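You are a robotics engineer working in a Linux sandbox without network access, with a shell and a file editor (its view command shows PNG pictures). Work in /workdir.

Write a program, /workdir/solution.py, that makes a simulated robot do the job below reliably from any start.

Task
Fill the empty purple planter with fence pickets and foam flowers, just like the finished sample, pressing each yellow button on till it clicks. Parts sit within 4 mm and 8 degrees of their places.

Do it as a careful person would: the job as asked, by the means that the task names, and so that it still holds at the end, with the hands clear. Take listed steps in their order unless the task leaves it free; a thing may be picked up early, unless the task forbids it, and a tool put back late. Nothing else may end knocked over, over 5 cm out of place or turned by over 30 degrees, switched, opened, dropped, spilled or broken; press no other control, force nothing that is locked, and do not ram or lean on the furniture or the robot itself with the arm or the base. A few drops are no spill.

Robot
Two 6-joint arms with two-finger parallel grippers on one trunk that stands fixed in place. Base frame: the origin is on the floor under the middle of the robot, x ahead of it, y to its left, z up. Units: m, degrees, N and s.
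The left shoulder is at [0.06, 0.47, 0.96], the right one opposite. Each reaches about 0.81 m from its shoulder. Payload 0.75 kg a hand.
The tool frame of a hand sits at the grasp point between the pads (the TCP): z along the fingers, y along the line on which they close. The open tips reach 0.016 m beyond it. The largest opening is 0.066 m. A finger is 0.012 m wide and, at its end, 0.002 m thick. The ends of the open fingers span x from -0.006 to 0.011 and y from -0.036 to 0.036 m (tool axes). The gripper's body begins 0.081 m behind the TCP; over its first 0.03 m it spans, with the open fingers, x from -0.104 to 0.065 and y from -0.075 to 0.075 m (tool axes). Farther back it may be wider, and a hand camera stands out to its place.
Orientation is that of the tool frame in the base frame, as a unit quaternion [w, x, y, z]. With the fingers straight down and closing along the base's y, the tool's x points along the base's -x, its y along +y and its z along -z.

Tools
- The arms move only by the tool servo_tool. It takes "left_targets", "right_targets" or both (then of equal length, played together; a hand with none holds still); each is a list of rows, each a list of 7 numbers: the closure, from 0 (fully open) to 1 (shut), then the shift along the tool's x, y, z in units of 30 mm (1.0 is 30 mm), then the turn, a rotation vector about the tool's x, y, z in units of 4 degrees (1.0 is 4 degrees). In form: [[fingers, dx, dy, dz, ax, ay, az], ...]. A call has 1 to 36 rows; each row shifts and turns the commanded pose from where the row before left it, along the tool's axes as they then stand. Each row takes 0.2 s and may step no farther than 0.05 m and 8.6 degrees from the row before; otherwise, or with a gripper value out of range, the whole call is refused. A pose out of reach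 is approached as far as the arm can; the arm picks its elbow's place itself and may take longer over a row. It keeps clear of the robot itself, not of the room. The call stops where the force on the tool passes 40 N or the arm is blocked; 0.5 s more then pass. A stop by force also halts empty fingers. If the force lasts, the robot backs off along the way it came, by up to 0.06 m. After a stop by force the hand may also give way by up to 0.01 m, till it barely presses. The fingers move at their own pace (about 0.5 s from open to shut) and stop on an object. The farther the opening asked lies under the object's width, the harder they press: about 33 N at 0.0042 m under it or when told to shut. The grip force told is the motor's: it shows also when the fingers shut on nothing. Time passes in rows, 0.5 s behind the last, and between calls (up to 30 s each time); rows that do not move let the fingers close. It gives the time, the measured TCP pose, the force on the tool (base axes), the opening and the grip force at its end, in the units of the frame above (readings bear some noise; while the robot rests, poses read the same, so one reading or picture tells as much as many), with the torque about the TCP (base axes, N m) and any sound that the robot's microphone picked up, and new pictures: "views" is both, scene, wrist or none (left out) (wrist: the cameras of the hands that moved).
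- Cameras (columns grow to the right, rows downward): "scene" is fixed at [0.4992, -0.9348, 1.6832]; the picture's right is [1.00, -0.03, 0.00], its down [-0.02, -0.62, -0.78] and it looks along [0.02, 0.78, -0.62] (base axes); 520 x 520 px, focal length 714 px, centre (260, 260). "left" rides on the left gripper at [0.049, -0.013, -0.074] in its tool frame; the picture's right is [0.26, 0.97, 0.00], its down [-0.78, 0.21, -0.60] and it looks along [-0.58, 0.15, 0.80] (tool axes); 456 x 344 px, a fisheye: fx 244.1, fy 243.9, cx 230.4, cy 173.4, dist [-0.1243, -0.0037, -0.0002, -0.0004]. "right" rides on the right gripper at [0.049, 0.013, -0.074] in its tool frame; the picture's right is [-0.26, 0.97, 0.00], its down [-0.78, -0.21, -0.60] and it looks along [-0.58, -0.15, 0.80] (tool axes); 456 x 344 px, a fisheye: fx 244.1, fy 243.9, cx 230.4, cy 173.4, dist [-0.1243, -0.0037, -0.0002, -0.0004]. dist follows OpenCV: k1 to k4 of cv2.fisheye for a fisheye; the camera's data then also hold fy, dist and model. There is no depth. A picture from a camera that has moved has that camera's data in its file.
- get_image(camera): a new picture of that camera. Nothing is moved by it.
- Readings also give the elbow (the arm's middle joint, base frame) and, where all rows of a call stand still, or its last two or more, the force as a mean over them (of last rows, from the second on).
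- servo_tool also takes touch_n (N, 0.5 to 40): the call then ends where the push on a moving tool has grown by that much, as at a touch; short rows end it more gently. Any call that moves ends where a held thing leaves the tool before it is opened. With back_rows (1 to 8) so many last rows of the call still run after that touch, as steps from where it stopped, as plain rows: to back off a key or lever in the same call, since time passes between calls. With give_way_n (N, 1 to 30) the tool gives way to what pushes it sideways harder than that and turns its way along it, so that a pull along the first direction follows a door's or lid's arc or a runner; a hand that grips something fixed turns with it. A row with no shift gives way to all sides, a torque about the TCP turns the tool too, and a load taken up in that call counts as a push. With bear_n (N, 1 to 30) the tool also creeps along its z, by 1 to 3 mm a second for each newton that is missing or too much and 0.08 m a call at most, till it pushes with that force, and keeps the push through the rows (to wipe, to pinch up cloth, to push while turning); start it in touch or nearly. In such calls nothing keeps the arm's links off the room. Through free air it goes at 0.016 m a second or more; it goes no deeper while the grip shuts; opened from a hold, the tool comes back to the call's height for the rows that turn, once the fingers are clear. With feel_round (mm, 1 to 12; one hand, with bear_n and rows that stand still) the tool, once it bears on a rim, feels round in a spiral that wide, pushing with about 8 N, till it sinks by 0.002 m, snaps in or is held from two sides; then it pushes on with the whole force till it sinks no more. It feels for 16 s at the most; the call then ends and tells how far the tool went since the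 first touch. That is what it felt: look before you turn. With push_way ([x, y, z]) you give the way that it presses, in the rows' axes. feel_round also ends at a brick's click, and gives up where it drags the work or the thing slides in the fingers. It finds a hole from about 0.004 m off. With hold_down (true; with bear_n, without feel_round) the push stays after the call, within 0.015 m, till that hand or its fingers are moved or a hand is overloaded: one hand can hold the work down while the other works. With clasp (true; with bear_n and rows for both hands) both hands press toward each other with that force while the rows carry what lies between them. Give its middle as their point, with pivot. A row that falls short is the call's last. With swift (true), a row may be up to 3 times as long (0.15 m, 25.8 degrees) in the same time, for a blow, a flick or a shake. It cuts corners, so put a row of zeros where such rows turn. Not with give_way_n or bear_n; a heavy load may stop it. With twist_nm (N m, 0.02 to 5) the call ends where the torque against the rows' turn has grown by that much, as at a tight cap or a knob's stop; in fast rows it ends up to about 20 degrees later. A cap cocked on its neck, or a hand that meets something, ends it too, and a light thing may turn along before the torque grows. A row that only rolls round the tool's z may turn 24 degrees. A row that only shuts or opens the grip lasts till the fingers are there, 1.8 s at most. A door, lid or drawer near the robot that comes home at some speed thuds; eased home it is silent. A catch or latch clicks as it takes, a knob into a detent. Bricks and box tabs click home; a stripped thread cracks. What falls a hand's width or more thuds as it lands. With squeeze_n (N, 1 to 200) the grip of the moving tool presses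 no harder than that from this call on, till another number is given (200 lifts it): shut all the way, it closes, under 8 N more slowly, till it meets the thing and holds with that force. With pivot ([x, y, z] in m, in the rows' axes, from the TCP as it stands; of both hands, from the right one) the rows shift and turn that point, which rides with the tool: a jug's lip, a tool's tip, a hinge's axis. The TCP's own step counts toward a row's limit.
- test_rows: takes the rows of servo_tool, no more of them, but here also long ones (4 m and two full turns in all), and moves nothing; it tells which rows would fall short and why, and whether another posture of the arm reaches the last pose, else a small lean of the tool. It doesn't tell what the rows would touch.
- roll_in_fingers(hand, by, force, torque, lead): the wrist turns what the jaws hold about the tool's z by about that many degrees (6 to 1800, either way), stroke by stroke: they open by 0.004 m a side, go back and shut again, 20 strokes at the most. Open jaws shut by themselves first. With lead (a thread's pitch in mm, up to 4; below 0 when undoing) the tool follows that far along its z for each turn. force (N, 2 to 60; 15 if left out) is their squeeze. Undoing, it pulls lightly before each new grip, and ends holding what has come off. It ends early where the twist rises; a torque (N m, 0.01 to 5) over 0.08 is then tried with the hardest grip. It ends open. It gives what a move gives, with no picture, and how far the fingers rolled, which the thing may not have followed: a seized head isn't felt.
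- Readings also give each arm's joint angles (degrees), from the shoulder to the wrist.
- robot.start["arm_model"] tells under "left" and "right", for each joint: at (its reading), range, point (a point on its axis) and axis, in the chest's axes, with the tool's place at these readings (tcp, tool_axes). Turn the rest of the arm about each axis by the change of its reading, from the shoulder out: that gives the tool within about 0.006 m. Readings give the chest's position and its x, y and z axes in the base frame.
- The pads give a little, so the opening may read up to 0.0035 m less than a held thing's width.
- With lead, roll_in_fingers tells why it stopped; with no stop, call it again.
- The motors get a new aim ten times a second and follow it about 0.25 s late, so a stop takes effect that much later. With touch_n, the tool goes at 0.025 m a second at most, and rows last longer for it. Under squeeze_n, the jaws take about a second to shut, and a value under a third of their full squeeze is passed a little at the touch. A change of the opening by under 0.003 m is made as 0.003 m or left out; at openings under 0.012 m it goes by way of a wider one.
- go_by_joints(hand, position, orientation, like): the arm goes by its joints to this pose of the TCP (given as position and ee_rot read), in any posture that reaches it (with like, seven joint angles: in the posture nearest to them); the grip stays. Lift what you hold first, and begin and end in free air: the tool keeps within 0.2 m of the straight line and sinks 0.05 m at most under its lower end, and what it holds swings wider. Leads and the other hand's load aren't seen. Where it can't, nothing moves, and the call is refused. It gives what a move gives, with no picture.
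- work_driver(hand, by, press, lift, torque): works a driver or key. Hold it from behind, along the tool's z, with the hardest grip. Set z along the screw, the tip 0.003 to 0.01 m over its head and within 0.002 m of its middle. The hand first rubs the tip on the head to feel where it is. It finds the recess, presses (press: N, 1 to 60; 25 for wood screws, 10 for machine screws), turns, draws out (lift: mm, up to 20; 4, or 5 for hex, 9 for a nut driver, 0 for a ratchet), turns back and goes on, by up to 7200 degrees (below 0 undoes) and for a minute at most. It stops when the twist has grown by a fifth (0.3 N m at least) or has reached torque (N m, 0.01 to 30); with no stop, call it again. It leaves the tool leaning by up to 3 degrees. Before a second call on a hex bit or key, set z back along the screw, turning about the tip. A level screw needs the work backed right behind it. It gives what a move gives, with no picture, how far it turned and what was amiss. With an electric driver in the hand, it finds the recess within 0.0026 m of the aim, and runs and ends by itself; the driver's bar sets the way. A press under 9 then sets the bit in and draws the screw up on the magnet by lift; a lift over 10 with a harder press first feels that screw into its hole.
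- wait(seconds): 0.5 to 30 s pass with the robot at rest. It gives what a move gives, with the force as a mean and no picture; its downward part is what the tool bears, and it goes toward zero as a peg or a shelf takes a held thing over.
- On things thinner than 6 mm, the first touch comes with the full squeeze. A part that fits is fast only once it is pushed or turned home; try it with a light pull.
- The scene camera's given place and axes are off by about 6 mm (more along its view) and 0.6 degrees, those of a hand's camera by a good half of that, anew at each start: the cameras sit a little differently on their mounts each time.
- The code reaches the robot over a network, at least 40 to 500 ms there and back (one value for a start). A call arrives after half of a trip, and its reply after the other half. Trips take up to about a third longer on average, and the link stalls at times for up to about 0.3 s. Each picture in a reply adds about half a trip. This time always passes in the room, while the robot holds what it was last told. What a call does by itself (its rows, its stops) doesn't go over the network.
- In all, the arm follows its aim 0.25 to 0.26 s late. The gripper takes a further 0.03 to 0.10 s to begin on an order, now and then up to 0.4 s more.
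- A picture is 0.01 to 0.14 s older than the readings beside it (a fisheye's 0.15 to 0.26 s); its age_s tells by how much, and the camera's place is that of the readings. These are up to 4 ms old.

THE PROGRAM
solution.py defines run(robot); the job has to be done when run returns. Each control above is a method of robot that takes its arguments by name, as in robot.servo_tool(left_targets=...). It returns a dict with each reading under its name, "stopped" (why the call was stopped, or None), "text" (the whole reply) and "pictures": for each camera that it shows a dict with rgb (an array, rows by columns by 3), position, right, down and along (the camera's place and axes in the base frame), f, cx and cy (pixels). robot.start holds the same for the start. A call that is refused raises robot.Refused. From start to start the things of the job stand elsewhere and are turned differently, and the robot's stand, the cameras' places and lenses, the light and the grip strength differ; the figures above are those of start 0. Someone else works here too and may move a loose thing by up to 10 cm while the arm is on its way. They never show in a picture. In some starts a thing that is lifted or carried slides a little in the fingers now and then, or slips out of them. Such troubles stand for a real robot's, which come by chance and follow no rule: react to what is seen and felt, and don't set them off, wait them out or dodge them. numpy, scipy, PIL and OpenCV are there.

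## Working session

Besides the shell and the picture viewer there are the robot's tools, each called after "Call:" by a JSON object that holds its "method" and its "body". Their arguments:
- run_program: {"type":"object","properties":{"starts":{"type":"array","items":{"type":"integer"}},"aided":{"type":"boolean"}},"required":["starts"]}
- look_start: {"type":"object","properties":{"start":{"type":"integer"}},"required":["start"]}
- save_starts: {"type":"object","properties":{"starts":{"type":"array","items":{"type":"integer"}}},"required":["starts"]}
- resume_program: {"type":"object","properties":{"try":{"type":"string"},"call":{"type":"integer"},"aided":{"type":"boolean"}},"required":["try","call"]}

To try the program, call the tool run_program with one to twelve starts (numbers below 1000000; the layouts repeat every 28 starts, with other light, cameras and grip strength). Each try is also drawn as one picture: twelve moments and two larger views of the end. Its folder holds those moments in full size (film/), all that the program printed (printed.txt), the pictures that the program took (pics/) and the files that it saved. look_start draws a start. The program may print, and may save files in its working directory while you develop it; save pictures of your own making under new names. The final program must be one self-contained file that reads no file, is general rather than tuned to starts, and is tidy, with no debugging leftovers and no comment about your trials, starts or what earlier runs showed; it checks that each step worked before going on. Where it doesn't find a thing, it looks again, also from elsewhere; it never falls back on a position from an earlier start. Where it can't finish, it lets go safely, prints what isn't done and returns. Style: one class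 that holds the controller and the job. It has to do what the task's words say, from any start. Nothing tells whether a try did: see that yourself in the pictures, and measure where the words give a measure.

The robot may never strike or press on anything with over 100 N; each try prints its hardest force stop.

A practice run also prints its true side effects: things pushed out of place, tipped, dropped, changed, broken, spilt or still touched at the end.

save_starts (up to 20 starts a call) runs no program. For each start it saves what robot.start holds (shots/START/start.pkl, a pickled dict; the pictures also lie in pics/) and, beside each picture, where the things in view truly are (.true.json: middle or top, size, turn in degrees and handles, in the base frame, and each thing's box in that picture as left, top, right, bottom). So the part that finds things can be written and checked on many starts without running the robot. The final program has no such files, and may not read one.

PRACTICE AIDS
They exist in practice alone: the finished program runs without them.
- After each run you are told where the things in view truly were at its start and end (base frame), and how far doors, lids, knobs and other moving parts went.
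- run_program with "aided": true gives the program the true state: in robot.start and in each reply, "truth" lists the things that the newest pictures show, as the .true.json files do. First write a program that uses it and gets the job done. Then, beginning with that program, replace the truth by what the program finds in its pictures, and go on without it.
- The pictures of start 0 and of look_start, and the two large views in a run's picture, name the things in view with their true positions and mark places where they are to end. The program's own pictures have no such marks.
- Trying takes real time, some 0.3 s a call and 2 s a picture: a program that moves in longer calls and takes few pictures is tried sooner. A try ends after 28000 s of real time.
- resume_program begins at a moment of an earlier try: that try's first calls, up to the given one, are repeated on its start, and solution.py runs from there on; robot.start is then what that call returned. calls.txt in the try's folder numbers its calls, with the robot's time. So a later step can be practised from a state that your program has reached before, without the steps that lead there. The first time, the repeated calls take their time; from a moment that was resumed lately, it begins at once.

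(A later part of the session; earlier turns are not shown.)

```bash
cd /workdir; sed -n 861,1260p solution.py
```

```text
    def sensitivity(self, view, rack):
        """A rack's pose (or with None the fingers') and how it seems to move with the state."""
        pose = view.tool if rack is None else self.pose_of(rack)
        axes, lever = view.tool[:3, :3], pose[:3, 3] - view.pose[:3, 3]
        jacobian = np.zeros((6, len(self.state)))
        jacobian[:, self.MOUNT[view.camera]] = -np.block([[axes, np.cross(axes.T, lever).T], [0 * axes, axes]])
        if rack is not None:
            jacobian[:, rack.place] = np.eye(6)[:, [0, 1, 5]]
            if view.camera in HANDS:
                joints = view.joints + self.joint_errors(view.camera)
                moves = -arm_jacobian(view.camera, joints, pose[:3, 3])
                jacobian[:, self.OFFSETS[view.camera]] = jacobian[:, self.PLAY[view.camera]] = moves
        return pose, jacobian

    def learn(self, view, rack, fit, prior):
        """An iterated Kalman update by a fitted pose; False if that contradicts what is known."""
        seen, axes, before = invert(view.pose) @ fit.pose, view.pose[:3, :3], self.state.copy()
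        noise = np.linalg.inv(fit.information + np.linalg.inv(prior) / 4) + spread(0.15, 0.08)
        distance = np.linalg.norm(seen[:3, 3])
        noise[:3, :3] += np.outer(axes @ seen[:3, 3], axes @ seen[:3, 3]) * (0.0015 + 6e-6 * distance) ** 2
        for _ in range(4):
            pose, jacobian = self.sensitivity(view, rack)
            surprise = twist_between(pose, view.pose @ seen) + jacobian @ (self.state - before)
            inverse = np.linalg.inv(jacobian @ self.cov @ jacobian.T + noise)
            gain = self.cov @ jacobian.T @ inverse
            self.state = before + gain @ surprise
            self.place_camera(view)
        if surprise @ inverse @ surprise > 45:
            self.state = before
            self.place_camera(view)
            return False
        self.cov -= gain @ jacobian @ self.cov
        self.cov = (self.cov + self.cov.T) / 2
        return True

    def loosen(self, rack, shift, turn):
        """Allows for a rack having moved by about that many millimetres and degrees."""
        self.cov[rack.place, rack.place] += np.diag([shift, shift, turn * DEG]) ** 2

    def expectation(self, view, rack):
        """A rack's expected pose and a generous covariance for fitting it."""
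        pose, jacobian = self.sensitivity(view, rack)
        return pose, 4 * jacobian @ self.cov @ jacobian.T + spread(2, 1)

    def calibrate_mount(self, view):
        """Finds where a hand's camera truly sits from the fingers in its picture.

        How dark they look varies, so they are fitted at several exposures, of which two have to agree."""
        pose, prior = self.expectation(view, None)
        fits = []
        for gain in np.float32([0.7, 0.5, 1]):
            dimmed, start = Record(**{**vars(view), "rgb": gain * view.rgb, "maps": {}}), pose
            for shifts in (grid(12, 12, 14, step=2), grid(2, 2, 2, step=1)):
                start = best_shift(dimmed, "fingers", start, shifts @ pose[:3, :3].T).pose
            fits.append(fit_edges(dimmed, "fingers", start, prior, expected=pose))
        best, *others = sorted(fits, key=lambda fit: -fit.share)
        if best.share > 0.8 and any(np.linalg.norm(fit.pose[:3, 3] - best.pose[:3, 3]) < 1.2 for fit in others):
            self.learn(view, None, best, prior)

    def screens(self, view, *left_out, racks=False):
        """The outlines of the things that may hide something else in a view."""
        things = [part for part in self.parts if part.pose is not None] + racks * list(self.racks.values())
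        pieces = []
        for thing in things:
            if not any(thing is other for other in left_out):
                pose = self.pose_of(thing)
                pieces += [apply(pose, piece) for piece in pieces_of(thing.kind, getattr(thing, "sunk", 0))]
        pieces = [piece for piece in pieces if in_picture(view, project(view, piece), -30).any()]
        return silhouettes(view, pieces) + view.fingers

    def track(self, view, rack):
        """Refines the calibration and a rack's place; None if the view shows too little of the rack."""
        pose, prior = self.expectation(view, rack)
        corners = apply(pose, pieces_of(rack.kind)[0])
        ray = pose[:3, 3] - view.pose[:3, 3]
        if in_picture(view, project(view, corners)).mean() < 0.2 or -unit(ray)[2] < 0.38:
            return None
        if np.trace(prior[:3, :3]) > 22 ** 2:
            return False
        fit = fit_edges(view, rack.kind, pose, prior, self.screens(view), reaches=(7, 4, 3, 2))
        if fit.count < 40:
            return None
        if fit.share < (0.7 if self.goals or rack.name == "planter" else 0.58):  # unknown things hide edges
            return False
        if self.learn(view, rack, fit, prior):
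            return True
        self.loosen(rack, 4, 2)
        return self.learn(view, rack, fit, prior)

    def rack_candidates(self, view, rack, near=None):
        """Fits a rack to each likely patch of its colour that is no other rack, the best fit first."""
        kind, prior = rack.kind, spread((20, 20, 20 if view.camera in HANDS else 8), (3, 3, 15))
        screens = self.screens(view, rack, *[part for part in self.parts if part.carrier not in HANDS], racks=True)
        fits = []
        for x, y, yaw, _ in islice(sightings([view], [screens], kind, 0.25), 4):
            if near is not None and np.linalg.norm(near[:2] - (x, y)) > 170:
                continue
            flips = []
            for flip in (0, np.pi):
                tries = [best_shift(view, kind, flat_pose(x, y, TABLE + RACKS[kind].size[2], turn),
                                    grid(28, 20, 0, step=4) @ about(2, turn).T, screens)
                         for turn in yaw + flip + np.arange(-12, 13, 4) * DEG]
                start = max(tries, key=lambda found: found.score).pose
                flips.append(fit_edges(view, kind, start, prior, screens, reaches=(7, 5, 3, 2, 2)))
            fits.append(max(flips, key=lambda fit: fit.share))
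            fits[-1].prior = prior
        for other in self.racks.values():
            if other is not rack:
                fits = [fit for fit in fits if gaps_to_rack(apply(fit.pose, grid(75, 25, 0, step=25) - 20 * UP),
                                                            other.kind, self.pose_of(other)).min() > 0]
        return sorted((fit for fit in fits if fit.count >= 50), key=lambda fit: -fit.share)

    def adopt(self, view, rack, fit):
        """Takes a fit for a rack, wherever that was believed to be."""
        state, cov = self.state.copy(), self.cov.copy()
        self.state[rack.place] = *fit.pose[:2, 3], yaw_of(fit.pose)
        self.cov[rack.place] = self.cov[:, rack.place] = 0
        self.loosen(rack, 60, 30)
        if self.learn(view, rack, fit, fit.prior):
            return True
        self.state, self.cov = state, cov
        self.place_camera(view)
        return False

    def refind(self, view, rack):
        """Looks for a rack around the place where it was expected."""
        pose = self.pose_of(rack)
        fits = [fit for fit in self.rack_candidates(view, rack, pose[:3, 3])
                if np.linalg.norm(fit.pose[:2, 3] - pose[:2, 3]) < 150 and fit.pose[:2, 0] @ pose[:2, 0] > 0.3]
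        for fit in fits[:1]:
            if fit.share > 0.85 and self.learn(view, rack, fit, fit.prior):
                return True
            state = self.state.copy()
            self.state[rack.place] = *fit.pose[:2, 3], yaw_of(fit.pose)
            screens = self.screens(view)
            self.state = state
            again = fit_edges(view, rack.kind, fit.pose, fit.prior, screens, reaches=(3, 2, 2))
            again.prior = fit.prior
            if again.share > 0.75 and again.count >= 40:
                return self.learn(view, rack, again, fit.prior) or self.adopt(view, rack, again)
        return False

    # ------------------------------------------------------------ motion

    def send(self, hand, commands=(), still=0, **options):
        """Plays commanded poses as rows, then rows at rest. Returns the reply."""
        arm, rows, before = self.arms[hand], [], self.arms[hand].joints
        for pose in commands:
            pose = tool_pose(hand, np.clip(joints_for(hand, pose), *JOINT_ENDS))
            step = twist_between(np.eye(4), invert(arm.command) @ pose)
            count = int(max(np.linalg.norm(step[:3]) / 48, np.linalg.norm(step[3:]) / (8.3 * DEG))) + 1
            for share in np.arange(count) / count:
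                shift = spin(step[3:] * share).T @ step[:3] / count
                rows.append([arm.closure, *shift / 30, *step[3:] / count / (4 * DEG)])
            arm.command = pose
        rows = np.array(rows + [[arm.closure] + [0] * 6] * still, float).tolist()
        for first in range(0, len(rows), 36):
            reply = self.robot.servo_tool(**{hand + "_targets": rows[first:first + 36]}, views="none", **options)
            self.absorb_readings(reply)
            self.clicks += "snap" in reply["text"] or "click" in reply["text"]
            if "commanded pose is now the measured" in reply["text"]:
                arm.command, arm.sense, arm.adrift = self.read_pose(reply, hand), np.zeros(6), False
            elif reply["stopped"] or "out of reach" in reply["text"]:  # where the command has ended isn't told
                arm.command, arm.sense, arm.adrift = self.resting_command(hand), np.zeros(6), True
                reply = dict(reply, stopped=reply["stopped"] or "out of reach")
            if reply["stopped"]:
                if arm.held and "left the tool" in reply["stopped"]:
                    raise self.lose(arm.held)
                break
        # A joint that has moved trails its command by its friction, which tells the middle of its dead band.
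        lead, moves = self.lead(hand), arm.joints - before
        trust = 0.75 * np.clip(abs(moves) / (0.13 * DEG) - 0.5, 0, 1) * (not reply["stopped"])
        arm.middle = arm.middle + trust * (lead - np.sign(moves) * FRICTION_LAG - arm.middle)
        arm.middle = np.clip(arm.middle, lead - FRICTION_LAG, lead + FRICTION_LAG)
        return reply

    def lead(self, hand):
        """How far the command is ahead of the joints, beyond what their load takes."""
        arm = self.arms[hand]
        return joints_for(hand, arm.command) - arm.joints - gravity_lead(hand, arm.joints)

    def resting_command(self, hand):
        """The command under which the arm stays where it is and presses on nothing."""
        arm = self.arms[hand]
        return tool_pose(hand, arm.joints + gravity_lead(hand, arm.joints) + arm.bias)

    def anchor(self, hand):
        """Makes the commanded pose a known one again; the hand has to be in free air."""
        arm = self.arms[hand]
        pose = self.resting_command(hand)
        quaternion = np.roll(Rotation.from_matrix(pose[:3, :3]).as_quat(), 1)
        posture = np.insert(arm.joints * JOINT_SIGNS[hand] / DEG, 2, 0)
        try:
            reply = self.robot.go_by_joints(hand=hand, position=(pose[:3, 3] / 1000).tolist(),
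                                            orientation=quaternion.tolist(), like=posture.tolist())
        except self.robot.Refused:
            return
        self.absorb_readings(reply)
        arm.command, arm.adrift = pose, bool(reply["stopped"])
        arm.bias = arm.middle = arm.sense = np.zeros(6)

    def follow(self, hand, path, learn=True, **options):
        """Moves through true joint angles, leading each joint by what its friction holds it back."""
        arm, errors = self.arms[hand], self.joint_errors(hand)
        reached, moved, commands = self.true_joints(hand), np.zeros(6, bool), []
        aim = joints_for(hand, arm.command)
        for joints in path:
            going = abs(joints - reached) > 0.04 * DEG
            arm.sense = np.where(going, np.sign(joints - reached), arm.sense)
            reached, moved = np.where(going, joints, reached), moved | going
            lead = gravity_lead(hand, joints) + arm.bias + arm.sense * FRICTION_LAG
            aim = np.where(going, joints - errors + lead, aim)
            commands.append(tool_pose(hand, aim))
        reply = self.send(hand, commands, **options)
        if learn and not reply["stopped"]:
            bias = np.clip(self.lead(hand) - arm.sense * FRICTION_LAG, -2 * DEG, 2 * DEG)
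            arm.bias = np.where(moved, arm.bias + 0.35 * (bias - arm.bias), arm.bias)
        return reply

    @staticmethod
    def straight(hand, start, end, step=25.0):
        """Joint angles along a straight move of the tool."""
        twist = twist_between(start, end)
        count = int(max(np.linalg.norm(twist[:3]) / step, np.linalg.norm(twist[3:]) / (6 * DEG))) + 1
        return joints_for(hand, np.array([nudged(start, twist * (row + 1) / count) for row in range(count)]))

    def reachable(self, hand, pose):
        """A tool pose, leant if need be about the foot of what the hand holds."""
        held = self.arms[hand].held
        return within_reach(hand, pose, (pose @ held.pose if held else pose)[:3, 3])

    def glide(self, hand, goal, step=25.0, **options):
        return self.follow(hand, self.straight(hand, self.tool(hand), self.reachable(hand, goal), step), **options)

    def arc(self, hand, point):
        """How a point of the tool moves for each millimetre that the shoulder alone lifts it.

        Along this way the arm moves most truly, as the other joints can rest."""
        way = arm_jacobian(hand, self.true_joints(hand), apply(self.tool(hand), point))[:3, 1]
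        return way / way[2]

    def metric(self, hand, point, slack):
        """Weighs a miss, with less weight along the shoulder's arc."""
        way = unit(self.arc(hand, point))
        return np.eye(3) - (1 - slack) * np.outer(way, way)

    def inch(self, hand, point, target, slack=1.0, **options):
        """One small shift of the command that is meant to bring a point of the tool to a target.

        A joint follows its command only once that leads it by more than its friction."""
        arm, joints, here = self.arms[hand], self.true_joints(hand), apply(self.tool(hand), point)
        lead = self.lead(hand) - arm.middle
        ahead, behind = np.maximum(FRICTION_SAMPLES - lead, 0), np.minimum(-FRICTION_SAMPLES - lead, 0)
        aim, metric, best = joints_for(hand, arm.command), self.metric(hand, point, slack), target - here
        effects = metric @ arm_jacobian(hand, joints, here)[:3]
        for span in (14, 3.5, 0.9, 0.25):
            shifts = best + grid(5, 5, 5, step=1) * span / 5
            steps = joints_for(hand, shifted(arm.command, shifts)) - aim
            turns = steps[:, None] - np.clip(steps[:, None], behind, ahead)
            misses = metric @ (here - target) + turns.mean(1) @ effects.T
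            doubts = turns.var(1) @ np.sum(effects ** 2, 0)
            costs = np.sum(misses ** 2, 1) + 0.6 * doubts + 0.001 * np.sum(shifts ** 2, 1)
            index = np.argmin(costs + 30 * np.maximum(21 - (aim + steps)[:, 2] / DEG, 0))  # the elbow stays bent
            best = shifts[index]
        arm.sense = np.clip((lead + steps[index]) / FRICTION_LAG, -1, 1)
        return self.send(hand, [shifted(arm.command, best)], **options)

    def settle(self, hand, point, target, tolerance, tries, slack=0.3):
        """Inches on till a point of the tool is near its target or bears on something; returns how far off it is."""
        misses = []
        while True:
            off = apply(self.tool(hand), point) - target
            misses.append(np.linalg.norm(self.metric(hand, point, slack) @ off))
            if len(misses) > 1 and off[2] > 0 and self.arms[hand].force[2] > 18:
                self.relax(hand)
                return misses[-1]
            if misses[-1] < tolerance or misses[-1] > min(misses) + 7 or len(misses) > tries:
                return misses[-1]
            self.require(self.inch(hand, point, target, slack))

    @staticmethod
    def swing(hand, start, end):
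        """Joint angles along a move in which all joints turn evenly."""
        poses = tool_pose(hand, np.linspace(start, end, 9))
        twists = np.array([twist_between(*pair) for pair in zip(poses, poses[1:])])
        shift, turn = np.linalg.norm(twists.reshape(-1, 2, 3), axis=2).sum(0)
        rows = max(shift / 32, turn / (6.5 * DEG), abs(end - start).max() / (9 * DEG))
        return np.linspace(start, end, int(rows) + 2)[1:]

    def lowest_point(self, hand, tool):
        """The lowest point of the hand and of what it holds, with the tool at that pose."""
        arm = self.arms[hand]
        points = hand_points(arm.opening)
        if arm.held:
            points = np.vstack([points, apply(arm.held.pose, np.vstack(pieces_of(arm.held.kind)))])
        points = apply(tool, points)
        return points[np.argmin(points[:, 2])]

    def ascent(self, hand, pose):
        """Tool poses from this one straight up to the safe height, leaning where the reach ends."""
        poses, rise = [self.reachable(hand, pose)], 0.0
        while (missing := SAFE_HEIGHT - self.lowest_point(hand, poses[-1])[2]) > 1 and rise < 300:
            rise += min(missing, 12 + rise / 2, 28)
            poses.append(self.reachable(hand, shifted(pose, rise * UP)))
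        return poses

    def travel(self, hand, goal):
        """Goes up to the safe height, across, and down to a tool pose."""
        arm, other = self.arms[hand], HANDS[hand == "left"]
        if not self.arms[other].parked and goal is not PARKING[hand]:
            self.travel(other, PARKING[other])
        arm.parked = False
        for _ in range(3):
            if arm.adrift:
                self.follow(hand, joints_for(hand, np.array(self.ascent(hand, self.tool(hand)))), learn=False, still=2)
                self.anchor(hand)
            up, down = (joints_for(hand, np.array(self.ascent(hand, pose))) for pose in (self.tool(hand), goal))
            across = [joints_for(hand, self.ascent(hand, tool_pose(hand, joints))[-1])
                      for joints in self.swing(hand, up[-1], down[-1])]
            if not self.follow(hand, [*up[1:], up[-1], *across, *down[::-1]], still=2)["stopped"]:
                arm.adrift |= np.linalg.norm(self.tool(hand)[:3, 3] - tool_pose(hand, down[0])[:3, 3]) > 28
                if not arm.adrift:
                    arm.parked = goal is PARKING[hand]
                    return
            self.check_hold(hand)
        raise Setback("the %s arm doesn't get there" % hand)

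    def approach(self, hand, goal):
        """Goes to a tool pose, directly if that is nearly above or below the tool."""
        twist = twist_between(self.tool(hand), goal)
        if np.linalg.norm(twist[:2]) > 14 or np.linalg.norm(twist[3:]) > 12 * DEG:
            self.travel(hand, goal)
        else:
            self.require(self.glide(hand, goal, step=6, still=1))

    @staticmethod
    def require(reply):
        if reply["stopped"]:
            raise Setback("the arm was stopped: %s" % reply["stopped"])

    def relax(self, hand):
        """Takes the push off the tool without lifting it."""
        self.send(hand, [self.resting_command(hand)], still=1)
        self.arms[hand].sense = np.zeros(6)

    def grip(self, hand, opening, **options):
        self.arms[hand].closure = float(np.clip(1 - opening / FULL_OPENING, 0, 1))
        return self.send(hand, still=4, **options)

    # ------------------------------------------------------------ seeing

    def picture(self, camera, needed=None):
        """A new view from a camera at rest, calibrated on the racks that it shows."""
        reply = self.robot.get_image(camera=camera)
        view = self.make_view(camera, reply["pictures"][camera])
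        self.register(view, needed)
        return view

    def register(self, view, needed=None):
        """Tracks the racks in a view; one that is needed or in plain sight is searched if it has gone."""
        self.place_camera(view)
        if "planter" in self.racks:
            self.balance(view)
        for name, rack in sorted(self.racks.items(), key=lambda item: (item[0] != "planter", item[1] is not needed)):
            if name in view.tracked:
                continue
            found = self.track(view, rack)
            middle = project(view, self.pose_of(rack)[:3, 3])
            if found is False and (rack is needed or in_picture(view, middle, 30)):
                found = self.refind(view, rack)
            view.tracked[name] = found

    def look_at(self, hand, point, turn=0.0, needed=None, height=235, back=25):
        """A view of a point from well above, with the hand turned that many degrees off the arm's line."""
        heading = np.arctan2(*(point - SHOULDERS[hand])[1::-1]) + turn * DEG
        rotation = tool_rotation(heading, 0)
        pose = frame(rotation, (*(point + back * rotation[:, 0])[:2], TABLE + height))
        self.travel(hand, self.ascent(hand, within_reach(hand, pose, point))[-1])
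        return self.picture(hand, needed)

    def discover(self, name, views, searched):
        """Adds a rack from the best fit in the searched views and tracks it in all views."""
        if name in self.racks:
            return
        rack = Record(name=name, kind="holder" if name == "holder" else "planter", place=self.PLACE[name])
        found = []
        for view in searched:
            self.place_camera(view)
            for fit in self.rack_candidates(view, rack):
                if fit.share > (0.85 if name == "planter" else 0.45 if name == "sample" else 0.55):
                    if name == "planter" or (self.blooms if name == "sample" else self.sprouts)(view, fit.pose):
                        found.append((fit, view))
        found.sort(key=lambda pair: (pair[1].camera not in HANDS, -(pair[0].share - 0.4) * np.sqrt(pair[0].count)))
        for fit, view in found[:3]:
            if self.adopt(view, rack, fit):
                self.racks[name], view.tracked[name] = rack, True
                for other in views[::-1]:
                    self.register(other)
                return
```

```bash
cd /workdir; sed -n 1261,1480p solution.py
```

```text
    @staticmethod
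    def blooms(view, pose):
        """Whether a planter at that pose has flowers."""
        shape = RACKS["planter"]
        heads = [(x, shape.hole_y, length - shape.hole_depth - 7) for x in HOLE_X for length, _ in STEMS.values()]
        pixels = project(view, apply(pose, np.array(heads)[:, None] + ring(14, 0)))
        shares = [sample(colour_map(view, colour), pixels).mean(1).max() for _, colour in BLOSSOMS.values()]
        return np.median(shares) > 0.35

    @staticmethod
    def sprouts(view, pose):
        """Whether a holder at that pose has stems."""
        shafts = apply(pose, np.array([[(x, RACKS["holder"].hole_y, z) for z in range(10, 40, 5)] for x in HOLE_X]))
        green = cv2.dilate(colour_map(view, "green"), np.ones((7, 7)))
        return np.median(sample(green, project(view, shafts)).mean(1)) > 0.5

    @staticmethod
    def evidence(views, kind, pose, sunk=0):
        """How much of the outline of a part at about that pose these views bear out."""
        total = 0.0
        for view in views:
            found = best_shift(view, kind, pose, grid(3, 3, 0, step=1.5), view.fingers, sunk)
            total += (found.score - 0.25) * found.weight
        return total

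    def add_part(self, kind, spot, sample=False):
        part = Record(kind=kind, carrier=spot.carrier, x=spot.x, pose=spot.pose, sunk=spot.sunk, sample=sample,
                      failures=[], searches=0, tips=0, doubts=0, last_seen=None)
        self.parts.append(part)
        return part

    def read_sticks(self, views, rack):
        """The kinds and spots of the pickets and stems that stand in a rack, from left to right."""
        found, sticks = {}, []
        for kinds, row, leans in ((2 * list(PICKETS), SLOT_X, (0, -4, 4)), (list(STEMS), HOLE_X, (0,))):
            for kind, x, lean in product(set(kinds), row, leans):
                spot = self.station(rack, x)
                spot.pose = turned(spot.pose, np.array([lean * DEG, 0, 0]), spot.pose[:3, 3] + spot.sunk / 2 * UP)
                score = self.evidence(views, kind, self.spot_pose(spot), spot.sunk)
                if score > found.get((kind, x), (-np.inf,))[0]:
                    found[kind, x] = score, spot
            order = max(permutations(kinds), key=lambda order: sum(found[key][0] for key in zip(order, row)))
            sticks += [(kind, found[kind, x][1]) for kind, x in zip(order, row)]
        return sticks

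    def read_sample(self, views):
        """Sets the goals after the sample."""
        sample = self.racks["sample"]
        flowers = {}
        for x, stem, blossom in product(HOLE_X, STEMS, BLOSSOMS):
            pose = self.spot_pose(self.station(sample, x)) @ flat_pose(0, 0, PARTS[stem][0] - PIN, 0)
            flowers[x, stem, blossom] = pose, self.evidence(views, blossom, pose)
        stems, blossoms = max(product(permutations(STEMS), permutations(BLOSSOMS)),
                              key=lambda pair: sum(flowers[key][1] for key in zip(HOLE_X, *pair)))
        self.goals = [self.goal(kind, spot.x) for kind, spot in self.read_sticks(views, sample) if kind in PICKETS]
        for x, stem, blossom in zip(HOLE_X, stems, blossoms):
            pose, yaws = flowers[x, stem, blossom][0], np.arange(-30, 30, 5) * DEG
            yaw = max(yaws, key=lambda yaw: self.evidence(views, blossom, pose @ frame(about(2, yaw))))
            self.goals.append(self.goal(stem, x))
            self.goals.append(self.goal(blossom, x, stem, yaw, self.goals[-1]))
            self.goals.append(self.goal("button", x, stem, 0, self.goals[-1]))
        for goal in self.goals:
            self.add_part(goal.kind, Record(**{**vars(goal), "carrier": sample}), sample=True)

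    def find_on_table(self, views, kind, count, least=0.3):
        """Spots at which parts of a kind lie that are not yet accounted for, the likeliest first."""
        for view in views:
            self.place_camera(view)
        screens = [self.screens(view, racks=True) for view in views]
        spots = []
        for x, y, yaw, score in sightings(views, screens, kind, least):
            outside = 0 if self.area is None else -cv2.pointPolygonTest(self.area, (x, y), True)
            way = min(np.linalg.norm(shoulder[:2] - (x, y)) for shoulder in SHOULDERS.values())
            if score < least + np.clip(outside - 20, 0, 55) / 110 or way > 725:  # the clutter beyond may look alike
                continue
            if any(ghost == kind and np.linalg.norm(place - (x, y)) < 14 for ghost, place in self.ghosts):
                continue
            yaws = np.arange(0, 60, 10) * DEG if kind in BLOSSOMS else (yaw, yaw + np.pi) if kind in STICKS else (0,)
            pose = max((lying_pose(kind, x, y, yaw) for yaw in yaws), key=lambda pose: self.evidence(views, kind, pose))
            spots.append(Record(carrier=None, x=None, pose=pose, sunk=0))
            if len(spots) == count:
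                break
        return spots

    def find_propped(self, views, kind, centre):
        """Spots near a point at which a part may lie on or lean against something."""
        screens = [self.screens(view, racks=True) for view in views]
        half, spots = PARTS[kind][0] / 2, []
        known = [apply(self.pose_of(part), half * UP) for part in self.parts
                 if part.kind == kind and part.pose is not None]
        for middle in islice(sightings_in_space(views, screens, kind, centre), 5):
            rolls = np.arange(0, 180, 30) if kind in PICKETS else np.arange(0, 60, 15) if kind in BLOSSOMS else [0]
            poses = [middle @ frame(about(0, flip) @ about(2, roll * DEG)) @ frame(origin=-half * UP)
                     for flip in ((0, np.pi) if kind in STICKS else (0,)) for roll in rolls]
            pose = max(poses, key=lambda pose: self.evidence(views, kind, pose))
            prior = spread(5, 7, lever=pose[:3, 3] - middle[:3, 3])
            for view in 2 * views:
                fit = fit_edges(view, kind, pose, prior, self.screens(view), reaches=(4, 3, 2))
                if fit.share > 0.4:
                    pose, prior = fit.pose, np.linalg.inv(np.linalg.inv(prior) + 0.1 * fit.information)
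            if all(np.linalg.norm(apply(pose, half * UP) - other) > 12 for other in known):
                spots.append(Record(carrier=None, x=None, pose=pose, sunk=0))
        return spots

    def tour(self, views, shift=0):
        """Adds views of the whole work area from both hands and from the fixed camera."""
        stops = {"right": ((-160, 0), (60, 20), (-40, -35)), "left": ((80, 0), (130, 40), (330, 0), (450, -30))}
        for hand in ("right", "left"):
            for y, turn in stops[hand]:
                views.append(self.look_at(hand, np.array([400.0 + shift, y + shift, TABLE + 30]), turn + shift))
                self.calibrate_mount(views[-1])
                self.discover("planter", views, views[-1:])
        self.travel("left", PARKING["left"])
        views.append(self.picture("scene"))
        return views

    def find_rack(self, hand, rack):
        """Looks for a rack that has gone out of sight, from ever farther places."""
        middle = self.pose_of(rack)[:3, 3]
        for shift, turn in (((0, 0), 0), ((0, 0), 45), ((-60, 70), 0), ((-60, -70), 0), ((70, 0), -30)):
            if self.look_at(hand, middle + (*shift, 0), turn, rack, 265).tracked[rack.name]:
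                return
        self.travel(hand, PARKING[hand])
        if not self.picture("scene", rack).tracked[rack.name]:
            raise Setback("the %s can't be seen" % rack.name)

    def search(self, part):
        """Looks for a lost part from all sides of where it was last seen, or else everywhere."""
        if part.searches % 2 == 0 and part.last_seen is not None:
            point, hand = part.last_seen * (1, 1, 0) + TABLE * UP, HANDS[int(part.last_seen[1] < 0)]
            self.grip(hand, FULL_OPENING)
            views = [self.look_at(hand, point, turn + 9 * part.searches, height=200, back=back)
                     for turn, back in ((-85, 85), (-35, 100), (0, 0), (30, 100), (80, 85))]
            propped = self.find_propped(views, part.kind, point)
        else:
            views, propped = self.tour([], (0, 35, -35)[part.searches % 3]), []
        self.ghosts = self.ghosts if part.searches < 2 else []
        part.searches += 1
        spots = self.find_on_table(views, part.kind, 3)
        spots += [goal for goal in self.goals if goal.kind == part.kind and goal.part is None
                  and (goal.below.part if goal.below else self.is_free(goal))]
        spots += [spot for spot in self.relay_spots(part.kind) if spot.carrier is not None and self.is_free(spot)]
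        found = []
        for spot, trust in [(spot, 1) for spot in spots] + [(spot, 0.75) for spot in propped]:
            trial = Record(**{**vars(spot), "kind": part.kind})
            score = sum(self.locate(view, trial) or 0 for view in views)
            ends = apply(self.pose_of(trial), np.outer((0, PARTS[part.kind][0]), UP))
            way = 0 if part.last_seen is None else np.linalg.norm((ends.mean(0) - part.last_seen)[:2])
            way += 3 * max(-cv2.pointPolygonTest(self.area, ends.mean(0)[:2].tolist(), True), 0)
            if score > 9 and not any(np.linalg.norm(ends - other.ends, axis=1).max() < 7 for other in found):
                merit = trust * score * np.exp(-way / 250)
                found.append(Record(merit=merit, spot=spot, pose=self.pose_of(trial), ends=ends))
        for best in sorted(found, key=lambda candidate: -candidate.merit)[:2]:
            self.book(part, best.spot, best.pose)
            if part.kind == "button" and best.spot.carrier is not None:  # it has only fallen onto the pin
                best.spot.part = None
            elif part.kind == "button" and best.ends.mean(0)[2] > TABLE + 16:
                part.pose = frame(origin=best.ends.mean(0) - 6 * UP)  # how it lies is read once it is on the table
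            elif part.kind == "button" and not self.read_attitude(part):
                self.ghosts.append((part.kind, best.ends.mean(0)[:2]))
                part.pose = None
                continue
            part.searches = 0
            return

    def read_attitude(self, part):
        """Finds from close by whether a button stands, or lies on its side or back. False if there is none."""
        poses, grasps, matches = button_poses(*apply(part.pose, 6 * UP)[:2]), grasps_of("button"), []
        part.pose = poses[0]
        costs = self.grasp_costs("button", part, grasps)
        hand = HANDS[np.argmin(costs.min((1, 2)))]
        costs = costs[HANDS.index(hand)]
        self.grip(hand, grasps[0].opening)
        while len(matches) < 3 and np.isfinite(costs.min()):
            option, turn = np.unravel_index(np.argmin(costs), costs.shape)
            self.travel(hand, shifted(poses[0] @ spins_of("button")[turn] @ grasps[option].pose, 30 * UP))
            view = self.picture(hand)
            matches.append([button_match(view, pose, self.screens(view, part)) for pose in poses])
            costs[:, np.arange(turn - 3, turn + 4) % costs.shape[1]] = np.inf
        if not matches:
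            return False
        scores = np.mean([[match.score for match in row] for row in matches], 0)
        best = np.argmax(scores)
        part.pose = shifted(poses[best], (matches[-1][best].pose - poses[best])[:3, 3] * (1, 1, 0))
        others = [self.pose_of(other)[:3, 3] for other in self.parts
                  if other.kind == "button" and other is not part and other.pose is not None]
        return scores[best] > 0.55 and all(np.linalg.norm(other - part.pose[:3, 3]) > 13 for other in others)

    def survey(self):
        """Finds the racks, what stands in them and what lies on the table."""
        for hand in HANDS:
            self.calibrate_mount(self.make_view(hand, self.robot.start["pictures"][hand]))
        for shift in (0, 35, -35):
            views = self.tour([], shift)
            for name in self.PLACE if "planter" in self.racks else ():
                self.discover(name, views, views)
            for name in ("sample", "holder") if len(self.racks) == 3 else ():
                rack = self.racks[name]
                middle = self.pose_of(rack)[:3, 3]
                views += [self.look_at(HANDS[int(middle[1] < 0)], middle, turn, rack) for turn in (25, -15)]
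                if name == "holder" and not any(self.sprouts(view, self.pose_of(rack)) for view in views[-2:]):
                    del self.racks[name]
            if len(self.racks) == 3:
                break
        else:
            raise Setback("the planter, the sample or the holder can't be found")
        for view in views:
            self.place_camera(view)
        self.read_sample(views)
        for kind, spot in self.read_sticks(views, self.racks["holder"]):
            self.add_part(kind, spot)
        for kind, count in [(blossom, 1) for blossom in BLOSSOMS] + [("button", 3)]:
            spots = self.find_on_table(views, kind, count)
            for spot in spots + [Record(carrier=None, x=None, pose=None, sunk=0)] * (count - len(spots)):
                self.add_part(kind, spot)
        places = [self.pose_of(part)[:2, 3] for part in self.parts if part.pose is not None]
        self.area = cv2.convexHull(np.float32(places))

    # ------------------------------------------------------------ planning
```

```bash
cd /workdir; n=$(grep -n "def spare_parts" solution.py | cut -d: -f1); sed -n "$((n+2)),$((n+300))p" solution.py
```

```text
    # ------------------------------------------------------------ finding a part closely

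    def part_prior(self, view, part):
        """The covariance of a part's pose as seen in a view, and poses to start a search from."""
        pose = self.pose_of(part)
        origin, axes = pose[:3, 3], pose[:3, :3]
        yaw = 0.1 if part.kind == "button" else 12  # a button's turn doesn't show
        if part.carrier in HANDS:  # it may have slid or swung between the pads
            arm, tool = self.arms[part.carrier], self.tool(part.carrier)
            pad = apply(tool, arm.grasp.pad)
            prior = spread((1.5, 0.35, 1.5), 0.1 if part.kind == "button" else (1.2, 4, 2), tool[:3, :3], origin - pad)
            if part.kind in STICKS:  # mostly along itself
                along = np.c_[np.cross(tool[:3, 1], axes[:, 2]), tool[:3, 1], axes[:, 2]]
                prior = spread((0.6 if arm.sighted else 1.2, 0.6, 1.8), (2.5, 4, 2.5), along, origin - pad)
            shifts = grid(6, 1, 6, step=1) @ tool[:3, :3].T
            if part.kind == "button" and arm.sighted:  # its weight or a push slides it
                along = np.c_[unit(np.cross(tool[:3, 1], UP)), tool[:3, 1], UP]
                prior, shifts = spread((0.15, 0.35, 1.5), 0.1, along), grid(0, 1, 7, step=1) @ along.T
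            elif part.kind == "button":  # it is too small to tell its distance by its size
                ray = unit(origin - view.pose[:3, 3])
                shifts = shifts[abs(shifts @ ray) < 0.5]
                prior[:3, :3] = np.linalg.inv(np.linalg.inv(prior[:3, :3]) + 15 * np.outer(ray, ray))
            swings = np.r_[-60:-20:4, -20:20:2, 20:61:4] if part.kind in STICKS else np.zeros(1)
            starts = turned(pose, swings[:, None] * DEG * tool[:3, 1], pad)
            if part.kind in STICKS and not arm.sighted:  # nor need it be quite square to them
                lean = 2 * DEG * np.cross(axes[:, 2], tool[:3, 1])
                starts = [*starts, *(turned(start, side * lean, pad) for start in starts[16:25] for side in (-1, 1))]
            return prior, starts, shifts
        if part.carrier is None and is_propped(part.kind, pose):
            middle = apply(pose, PARTS[part.kind][0] / 2 * UP)
            return spread((5, 5, 2), 3, lever=origin - middle), [pose], grid(9, 9, 0, step=1.5)
        if part.carrier is None:
            yaws = range(-30, 30, 10) if part.kind in BLOSSOMS else range(-12, 13, 4) if part.kind in STICKS else [0]
            middle = apply(pose, PARTS[part.kind][0] / 2 * UP)
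            return (spread((8, 8, 1.2), (0.7, 0.7, yaw), lever=origin - middle),
                    turned(pose, np.array(yaws)[:, None] * DEG * UP, middle), grid(21, 21, 0, step=1.5))
        rack = self.rack_of(part)
        jacobian = self.sensitivity(view, rack)[1]
        lever = np.eye(6)
        lever[:3, 3:] = np.cross(np.eye(3), origin - self.pose_of(rack)[:3, 3]).T
        doubt = lever @ jacobian @ self.cov @ jacobian.T @ lever.T
        if not part.sunk:  # on a stem
            return spread((1.5, 1.5, 1.2), (3, 3, 0.8 * yaw)) + doubt, [pose], grid(6, 6, 0, step=1)
        mouth = apply(pose, 0.7 * part.sunk * UP)
        leans = grid(12, 0, 0, step=1.5) if part.kind in PICKETS else grid(6, 6, 0, step=2)
        starts = turned(pose, leans * DEG @ axes.T, mouth)
        return spread((0.5, 0.5, 0.5), (2.5, 2.5, 2), lever=origin - mouth) + doubt, starts, grid(2, 2, 0, step=1)

    def locate(self, view, part):
        """Refines a part's pose from a view. Returns how well it is seen: 0 if not, None if the view can't tell."""
        self.place_camera(view)
        prior, starts, shifts = self.part_prior(view, part)
        expected, screens = self.pose_of(part), self.screens(view, part)
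        fits = [fit_edges(view, part.kind, expected, prior, screens, part.sunk, (4, 3, 2, 2))]
        if part.carrier in HANDS:  # most likely it hasn't moved in the fingers
            tightness = 150 if self.arms[part.carrier].sighted else 7
            fits.insert(0, fit_edges(view, part.kind, expected, prior / tightness, screens, part.sunk, (3, 2, 2)))
        found = max((best_shift(view, part.kind, start, shifts, screens, part.sunk) for start in starts),
                    key=lambda found: found.score - 0.002 * np.linalg.norm(found.pose[:3, 3] - expected[:3, 3]))
        fits.append(fit_edges(view, part.kind, found.pose, prior, screens, part.sunk, (4, 3, 2, 2), expected))
        most = max(fit.count for fit in fits)
        squareness = view.tool[:3, 1] * (part.carrier in HANDS) / (5 * DEG)  # the pads keep a part square to them
        level = (part.carrier is None and part.kind not in STICKS) / 6  # and the table keeps it at its height
        merits = [fit.share * fit.count / (most + 1) + 0.3 * fit.foot - (fit.pose[:3, 2] @ squareness) ** 2
                  - (level * (fit.pose - expected)[2, 3]) ** 2 for fit in fits]
        least = 0.42 if part.kind == "button" else 0.5 if is_upright(expected) else 0.58
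        least = 0.35 if part.carrier in HANDS else least
        fit = next((fit for fit, merit in zip(fits, merits) if merit > max(merits) - 0.1 and fit.share >= least), None)
        if fit and part.carrier in HANDS and part.kind in STICKS and not part.sunk:
            slip = np.linalg.norm(fit.pose[:3, 3] - expected[:3, 3]) > (1 if self.arms[part.carrier].sighted else 5)
            fit = None if slip and fit.foot < 0.5 and fit.share < 0.75 else fit  # too little to go by
        if fit is None or fit.count < 8:
            return None if fits[0].count < 8 else 0
        if part.kind == "button" and part.carrier is None:  # half in the shade it may seem farther than the table
            ray = fit.pose[:3, 3] - view.pose[:3, 3]
            fit.pose = shifted(fit.pose, ray / ray[2] * max(TABLE - 0.5 - fit.pose[2, 3], 0))
        self.set_pose(part, fit.pose, part.carrier)
        if part.carrier in HANDS:
            self.arms[part.carrier].sighted |= fit.foot > 0.5 or part.kind not in STICKS
        return fit.count * (fit.share - 0.3)

    def lose(self, part):
        """Gives up the belief in where a part is, and in what rides on it. Returns the setback."""
        for rider in [other for other in self.parts if other.carrier is part]:
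            self.lose(rider)
        part.last_seen = self.pose_of(part)[:3, 3]
        if part.carrier in HANDS:
            self.arms[part.carrier].held = None
        for goal in self.goals:
            if goal.part is part:
                goal.part = None
        part.carrier, part.x, part.pose, part.sunk = None, None, None, 0
        return Setback("the %s is not where it should be" % part.kind)

    def check_hold(self, hand, view=None):
        """Makes sure that a hand still holds its part, and finds how it holds it. Returns how well it is seen."""
        arm = self.arms[hand]
        if arm.held is None:
            return None
        if arm.held.kind in BLOSSOMS:
            arm.held.sunk = int(np.clip(BLOSSOM_WIDTH - arm.opening, 0, 12))
        seen = self.locate(view or self.picture(hand), arm.held)
        if arm.opening < 1.5 and (not seen or arm.grasp.width > 5):
            raise self.lose(arm.held)
        return seen

    def is_there(self, hand, part):
        """Whether a part is where it is believed to be, as far as views from up to three sides can tell."""
        missed = False
        for turn in (0, 45, -45):
            seen = self.locate(self.look_at(hand, self.pose_of(part)[:3, 3], turn, self.rack_of(part)), part)
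            if seen:
                return True
            missed |= seen is not None
        return not missed

    @staticmethod
    def rack_of(thing):
        """What bears a thing in the end: a rack, a hand or, as None, the table."""
        while thing is not None and thing not in HANDS and getattr(thing, "kind", None) not in RACKS:
            thing = thing.carrier
        return thing

    def observe(self, hand, spot, held=True):
        """A picture that shows the rack under a spot, the held part and how they lie to each other."""
        rack, play = self.rack_of(spot), self.PLAY[hand]
        self.cov[play, play] += np.diag(0.5 * self.PLAY_SPREAD ** 2)
        if rack is not None:
            self.loosen(rack, 0.15, 0.08)
        view = self.picture(hand, rack)
        if held:
            self.check_hold(hand, view)
        return view

    def sight_rack(self, hand, spot, pose):
        """Goes to the tool pose that a function gives and makes sure of the rack under a spot."""
        rack = self.rack_of(spot)
        for _ in range(3):
            before = self.spot_pose(spot)
            self.travel(hand, pose())
            view = self.observe(hand, spot)
            if rack is not None and not view.tracked[rack.name]:
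                self.find_rack(hand, rack)
            if np.linalg.norm(twist_between(before, self.spot_pose(spot))[:2]) < 25:
                return view
        raise Setback("the %s keeps moving" % rack.name)

    def lookout(self, hand, goal, point):
        """A pose at the safe height over a tool pose, drawn back till the camera sees a point."""
        pose = self.ascent(hand, goal)[-1]
        x, _, z = apply(invert(pose), point) - self.arms[hand].mount[:3, 3]
        level = np.linalg.norm(pose[:2, 0])
        back = np.clip((x + 0.12 * z) / max(level - 0.12 * abs(pose[2, 0]), 0.4), 0, 120)
        return shifted(pose, back * unit(pose[:3, 0] * (1, 1, 0)))

    # ------------------------------------------------------------ picking up

    def pick(self, move):
        """Takes up a part, looking at it anew on the way down."""
        part, hand = move.part, move.hand
        part.pose = part.pose @ move.spin
        planned = self.pose_of(part)
        touch = apply(move.grasp.pose, move.grasp.pad)

        def aim():
            return within_reach(hand, self.pose_of(part) @ move.grasp.pose, apply(self.pose_of(part), touch))

        def sight(view):
            found = self.locate(view, part)
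            moved = twist_between(planned, self.pose_of(part))
            if np.linalg.norm(moved[:2]) > 14 or abs(moved[5]) > 12 * DEG:
                raise Setback("the %s has moved" % part.kind, False)
            return found

        self.grip(hand, move.grasp.opening)
        seen = sight(self.sight_rack(hand, part, lambda: self.lookout(hand, aim(), apply(self.pose_of(part), touch))))
        rise = bulk_of(part.kind, self.pose_of(part))[:, 2].max() + 20 - self.lowest_point(hand, aim())[2]
        if seen != 0 or part.sunk:
            self.travel(hand, shifted(aim(), rise * UP))
            closer = sight(self.observe(hand, part))
            seen = seen if closer is None else closer
        if not seen and not part.sunk:  # in a rack the fingers will tell
            self.ghosts.append((part.kind, apply(planned, PARTS[part.kind][0] / 2 * UP)[:2]))
            raise self.lose(part)
        self.require(self.glide(hand, shifted(aim(), rise * UP)))
        self.settle(hand, move.grasp.pad, apply(self.pose_of(part), touch) + rise * UP, 1.2, 3)
        self.require(self.glide(hand, shifted(aim(), 3 * UP), step=8, still=1))
        sight(self.observe(hand, part))
        miss = self.settle(hand, move.grasp.pad, apply(self.pose_of(part), touch), 0.9, 8, slack=1)
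        if miss > 4:
            raise Setback("the fingers don't get to the %s" % part.kind)
        self.grip(hand, 0, squeeze_n=6 if part.kind in BLOSSOMS else 200)
        self.take(hand, part, move.grasp)

    def take(self, hand, part, grasp):
        """Books a part as held, centred between the pads, and lifts it clear."""
        arm, pose = self.arms[hand], self.pose_of(part)
        hole = self.station(part.carrier, part.x) if part.sunk else None
        touch = apply(grasp.pose, grasp.pad)
        between = apply(invert(self.tool(hand)) @ pose, touch) * (1, 0, 1)
        arm.held, arm.grasp, arm.sighted = part, grasp, False
        part.carrier, part.x, part.sunk = hand, None, 0
        part.pose = frame(grasp.pose[:3, :3].T, between - grasp.pose[:3, :3].T @ touch)
        if hole:
            self.draw_out(hand, hole)
        else:
            self.glide(hand, shifted(self.tool(hand), 26 * UP), step=8, still=1)
            self.check_hold(hand)

    def draw_out(self, hand, hole):
        """Lifts the held stick out of a hole. If the rack comes along, it is set down again and the stick loosened."""
        part, rack = self.arms[hand].held, hole.carrier
        for attempt in range(4):
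            pose = self.pose_of(part)
            upright = np.cross(pose[:3, 2], UP)
            ease = np.linalg.norm(upright) if attempt else min(np.linalg.norm(upright) - 4 * DEG, 4 * DEG)
            if ease > DEG:  # a stick jams if it leans as far as it can
                self.glide(hand, turned(self.tool(hand), ease * unit(upright), apply(pose, hole.sunk / 2 * UP)), step=4)
            start = self.tool(hand)
            self.glide(hand, shifted(start, (hole.sunk + 4) * unit(self.pose_of(part)[:3, 2] + UP)), step=4)
            self.glide(hand, shifted(self.tool(hand), 26 * UP), step=8, still=1)
            view = self.picture(hand)
            found = view.tracked[rack.name]
            if found or not (found is False and attempt == 0 or self.hangs_on(view, part, hole)):
                break
            self.glide(hand, shifted(start, (hole.sunk + 4) * UP), step=3)
            foot = part.pose[:3, 3]
            self.probe(hand, foot, apply(start, foot) + hole.sunk * UP, hole.sunk - 2, 10, leeway=2)
            self.loosen(rack, 6, 3)
        else:
            self.let_go(hand, hole)
            raise Setback("the %s jams in the %s" % (part.kind, rack.name))
        self.check_hold(hand, view)

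    def hangs_on(self, view, part, hole):
        """Whether a view shows the rack still hanging, by that hole, on a lifted stick."""
        pose, screens = self.pose_of(part), self.screens(view)
        raised = shifted(self.pose_of(hole.carrier), pose[:3, 3] - self.spot_pose(hole)[:3, 3])
        mouth = apply(pose, hole.sunk * UP)
        for sag in np.arange(4) * 5 * DEG:
            start = turned(raised, sag * unit(np.cross(UP, raised[:3, 3] - mouth)), mouth)
            prior = spread(2.5, 4, lever=start[:3, 3] - mouth)
            fit = fit_edges(view, hole.carrier.kind, start, prior, screens, reaches=(7, 5, 3, 2))
            drop = mouth[2] - apply(fit.pose @ hole.pose, hole.sunk * UP)[2]
            if fit.count >= 40 and fit.share > 0.5 and drop < 15:
                return True
        return False

    def holding_pose(self, hand, spot, spin):
        """The tool pose that brings the held part to a spot, if need be with a slight lean."""
        pose = self.spot_pose(spot) @ spin
        return within_reach(hand, pose @ invert(self.arms[hand].held.pose), pose[:3, 3])

    def best_spins(self, hand, spots):
        """For each spot the cost and the turn of the held part that suits the arm best."""
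        arm = self.arms[hand]
        option = Record(**{**vars(arm.grasp), "pose": invert(arm.held.pose)})
        for spot in spots:
            costs = self.grasp_costs(arm.held.kind, spot, [option], least_gap=-2.8, spare_reach=-4)
            costs = costs[HANDS.index(hand), 0]
            yield costs.min(), spins_of(arm.held.kind)[np.argmin(costs)]

    def probe(self, hand, point, mouth, depth, firm, leeway=0.3, gentle=5):
        """Steps a point of the tool down through a mouth till it is at that depth, stalls or clicks.

        Just above the mouth it goes on only within the leeway of its way and pushes gently; below it firmly.
        Returns how deep the point has come."""
        arm, arc, clicks = self.arms[hand], self.arc(hand, point), self.clicks
        give = np.sum((mouth - SHOULDERS[hand])[:2] ** 2) / SHOULDER_STIFFNESS  # mm per newton
        force, patience, middle = 0.0, 10, arm.middle
        for _ in range(45):
            here = apply(self.tool(hand), point)
            height, stalled = here[2] - mouth[2], force * give > 1.5
            if height < -depth or self.clicks > clicks:
                break
            if height < -1.2 and max(force, arm.force[2] - 4) > firm:
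                break
            if height >= -1.2 and force * max(give, 0.8) > gentle + max(height, 0):
                break
            off = np.linalg.norm(self.metric(hand, point, 0) @ (here - mouth))
            if patience and not stalled and 0.9 < height < 4.5 and off > leeway:
                patience, step = patience - 1, 0
                reply = self.inch(hand, point, mouth + max(height, 2.5) * arc, 0.2)
            else:
                step = max(2, 3.5 * give) if stalled and height < -1.2 else 2 if height > -5 else 3
                beside = (arc - UP) * (max(height, 0) - step if stalled else max(height - step, -0.5))
                reply = self.inch(hand, point, mouth + (height - step) * UP + beside, 0.45)
            gained = here[2] - apply(self.tool(hand), point)[2]
            if step:
                force = max(step - gained, 0) / give + force * (gained < min(step / 2, 1.2))
            middle = arm.middle if force < 1 and height > 0 else middle
            if reply["stopped"]:
                break
        arm.middle = middle
        return mouth[2] - apply(self.tool(hand), point)[2]

    def holds_still(self, hand, view, sunk):
        """Whether the held stick, with its foot in a hole, has neither slid nor swung between the pads."""
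```

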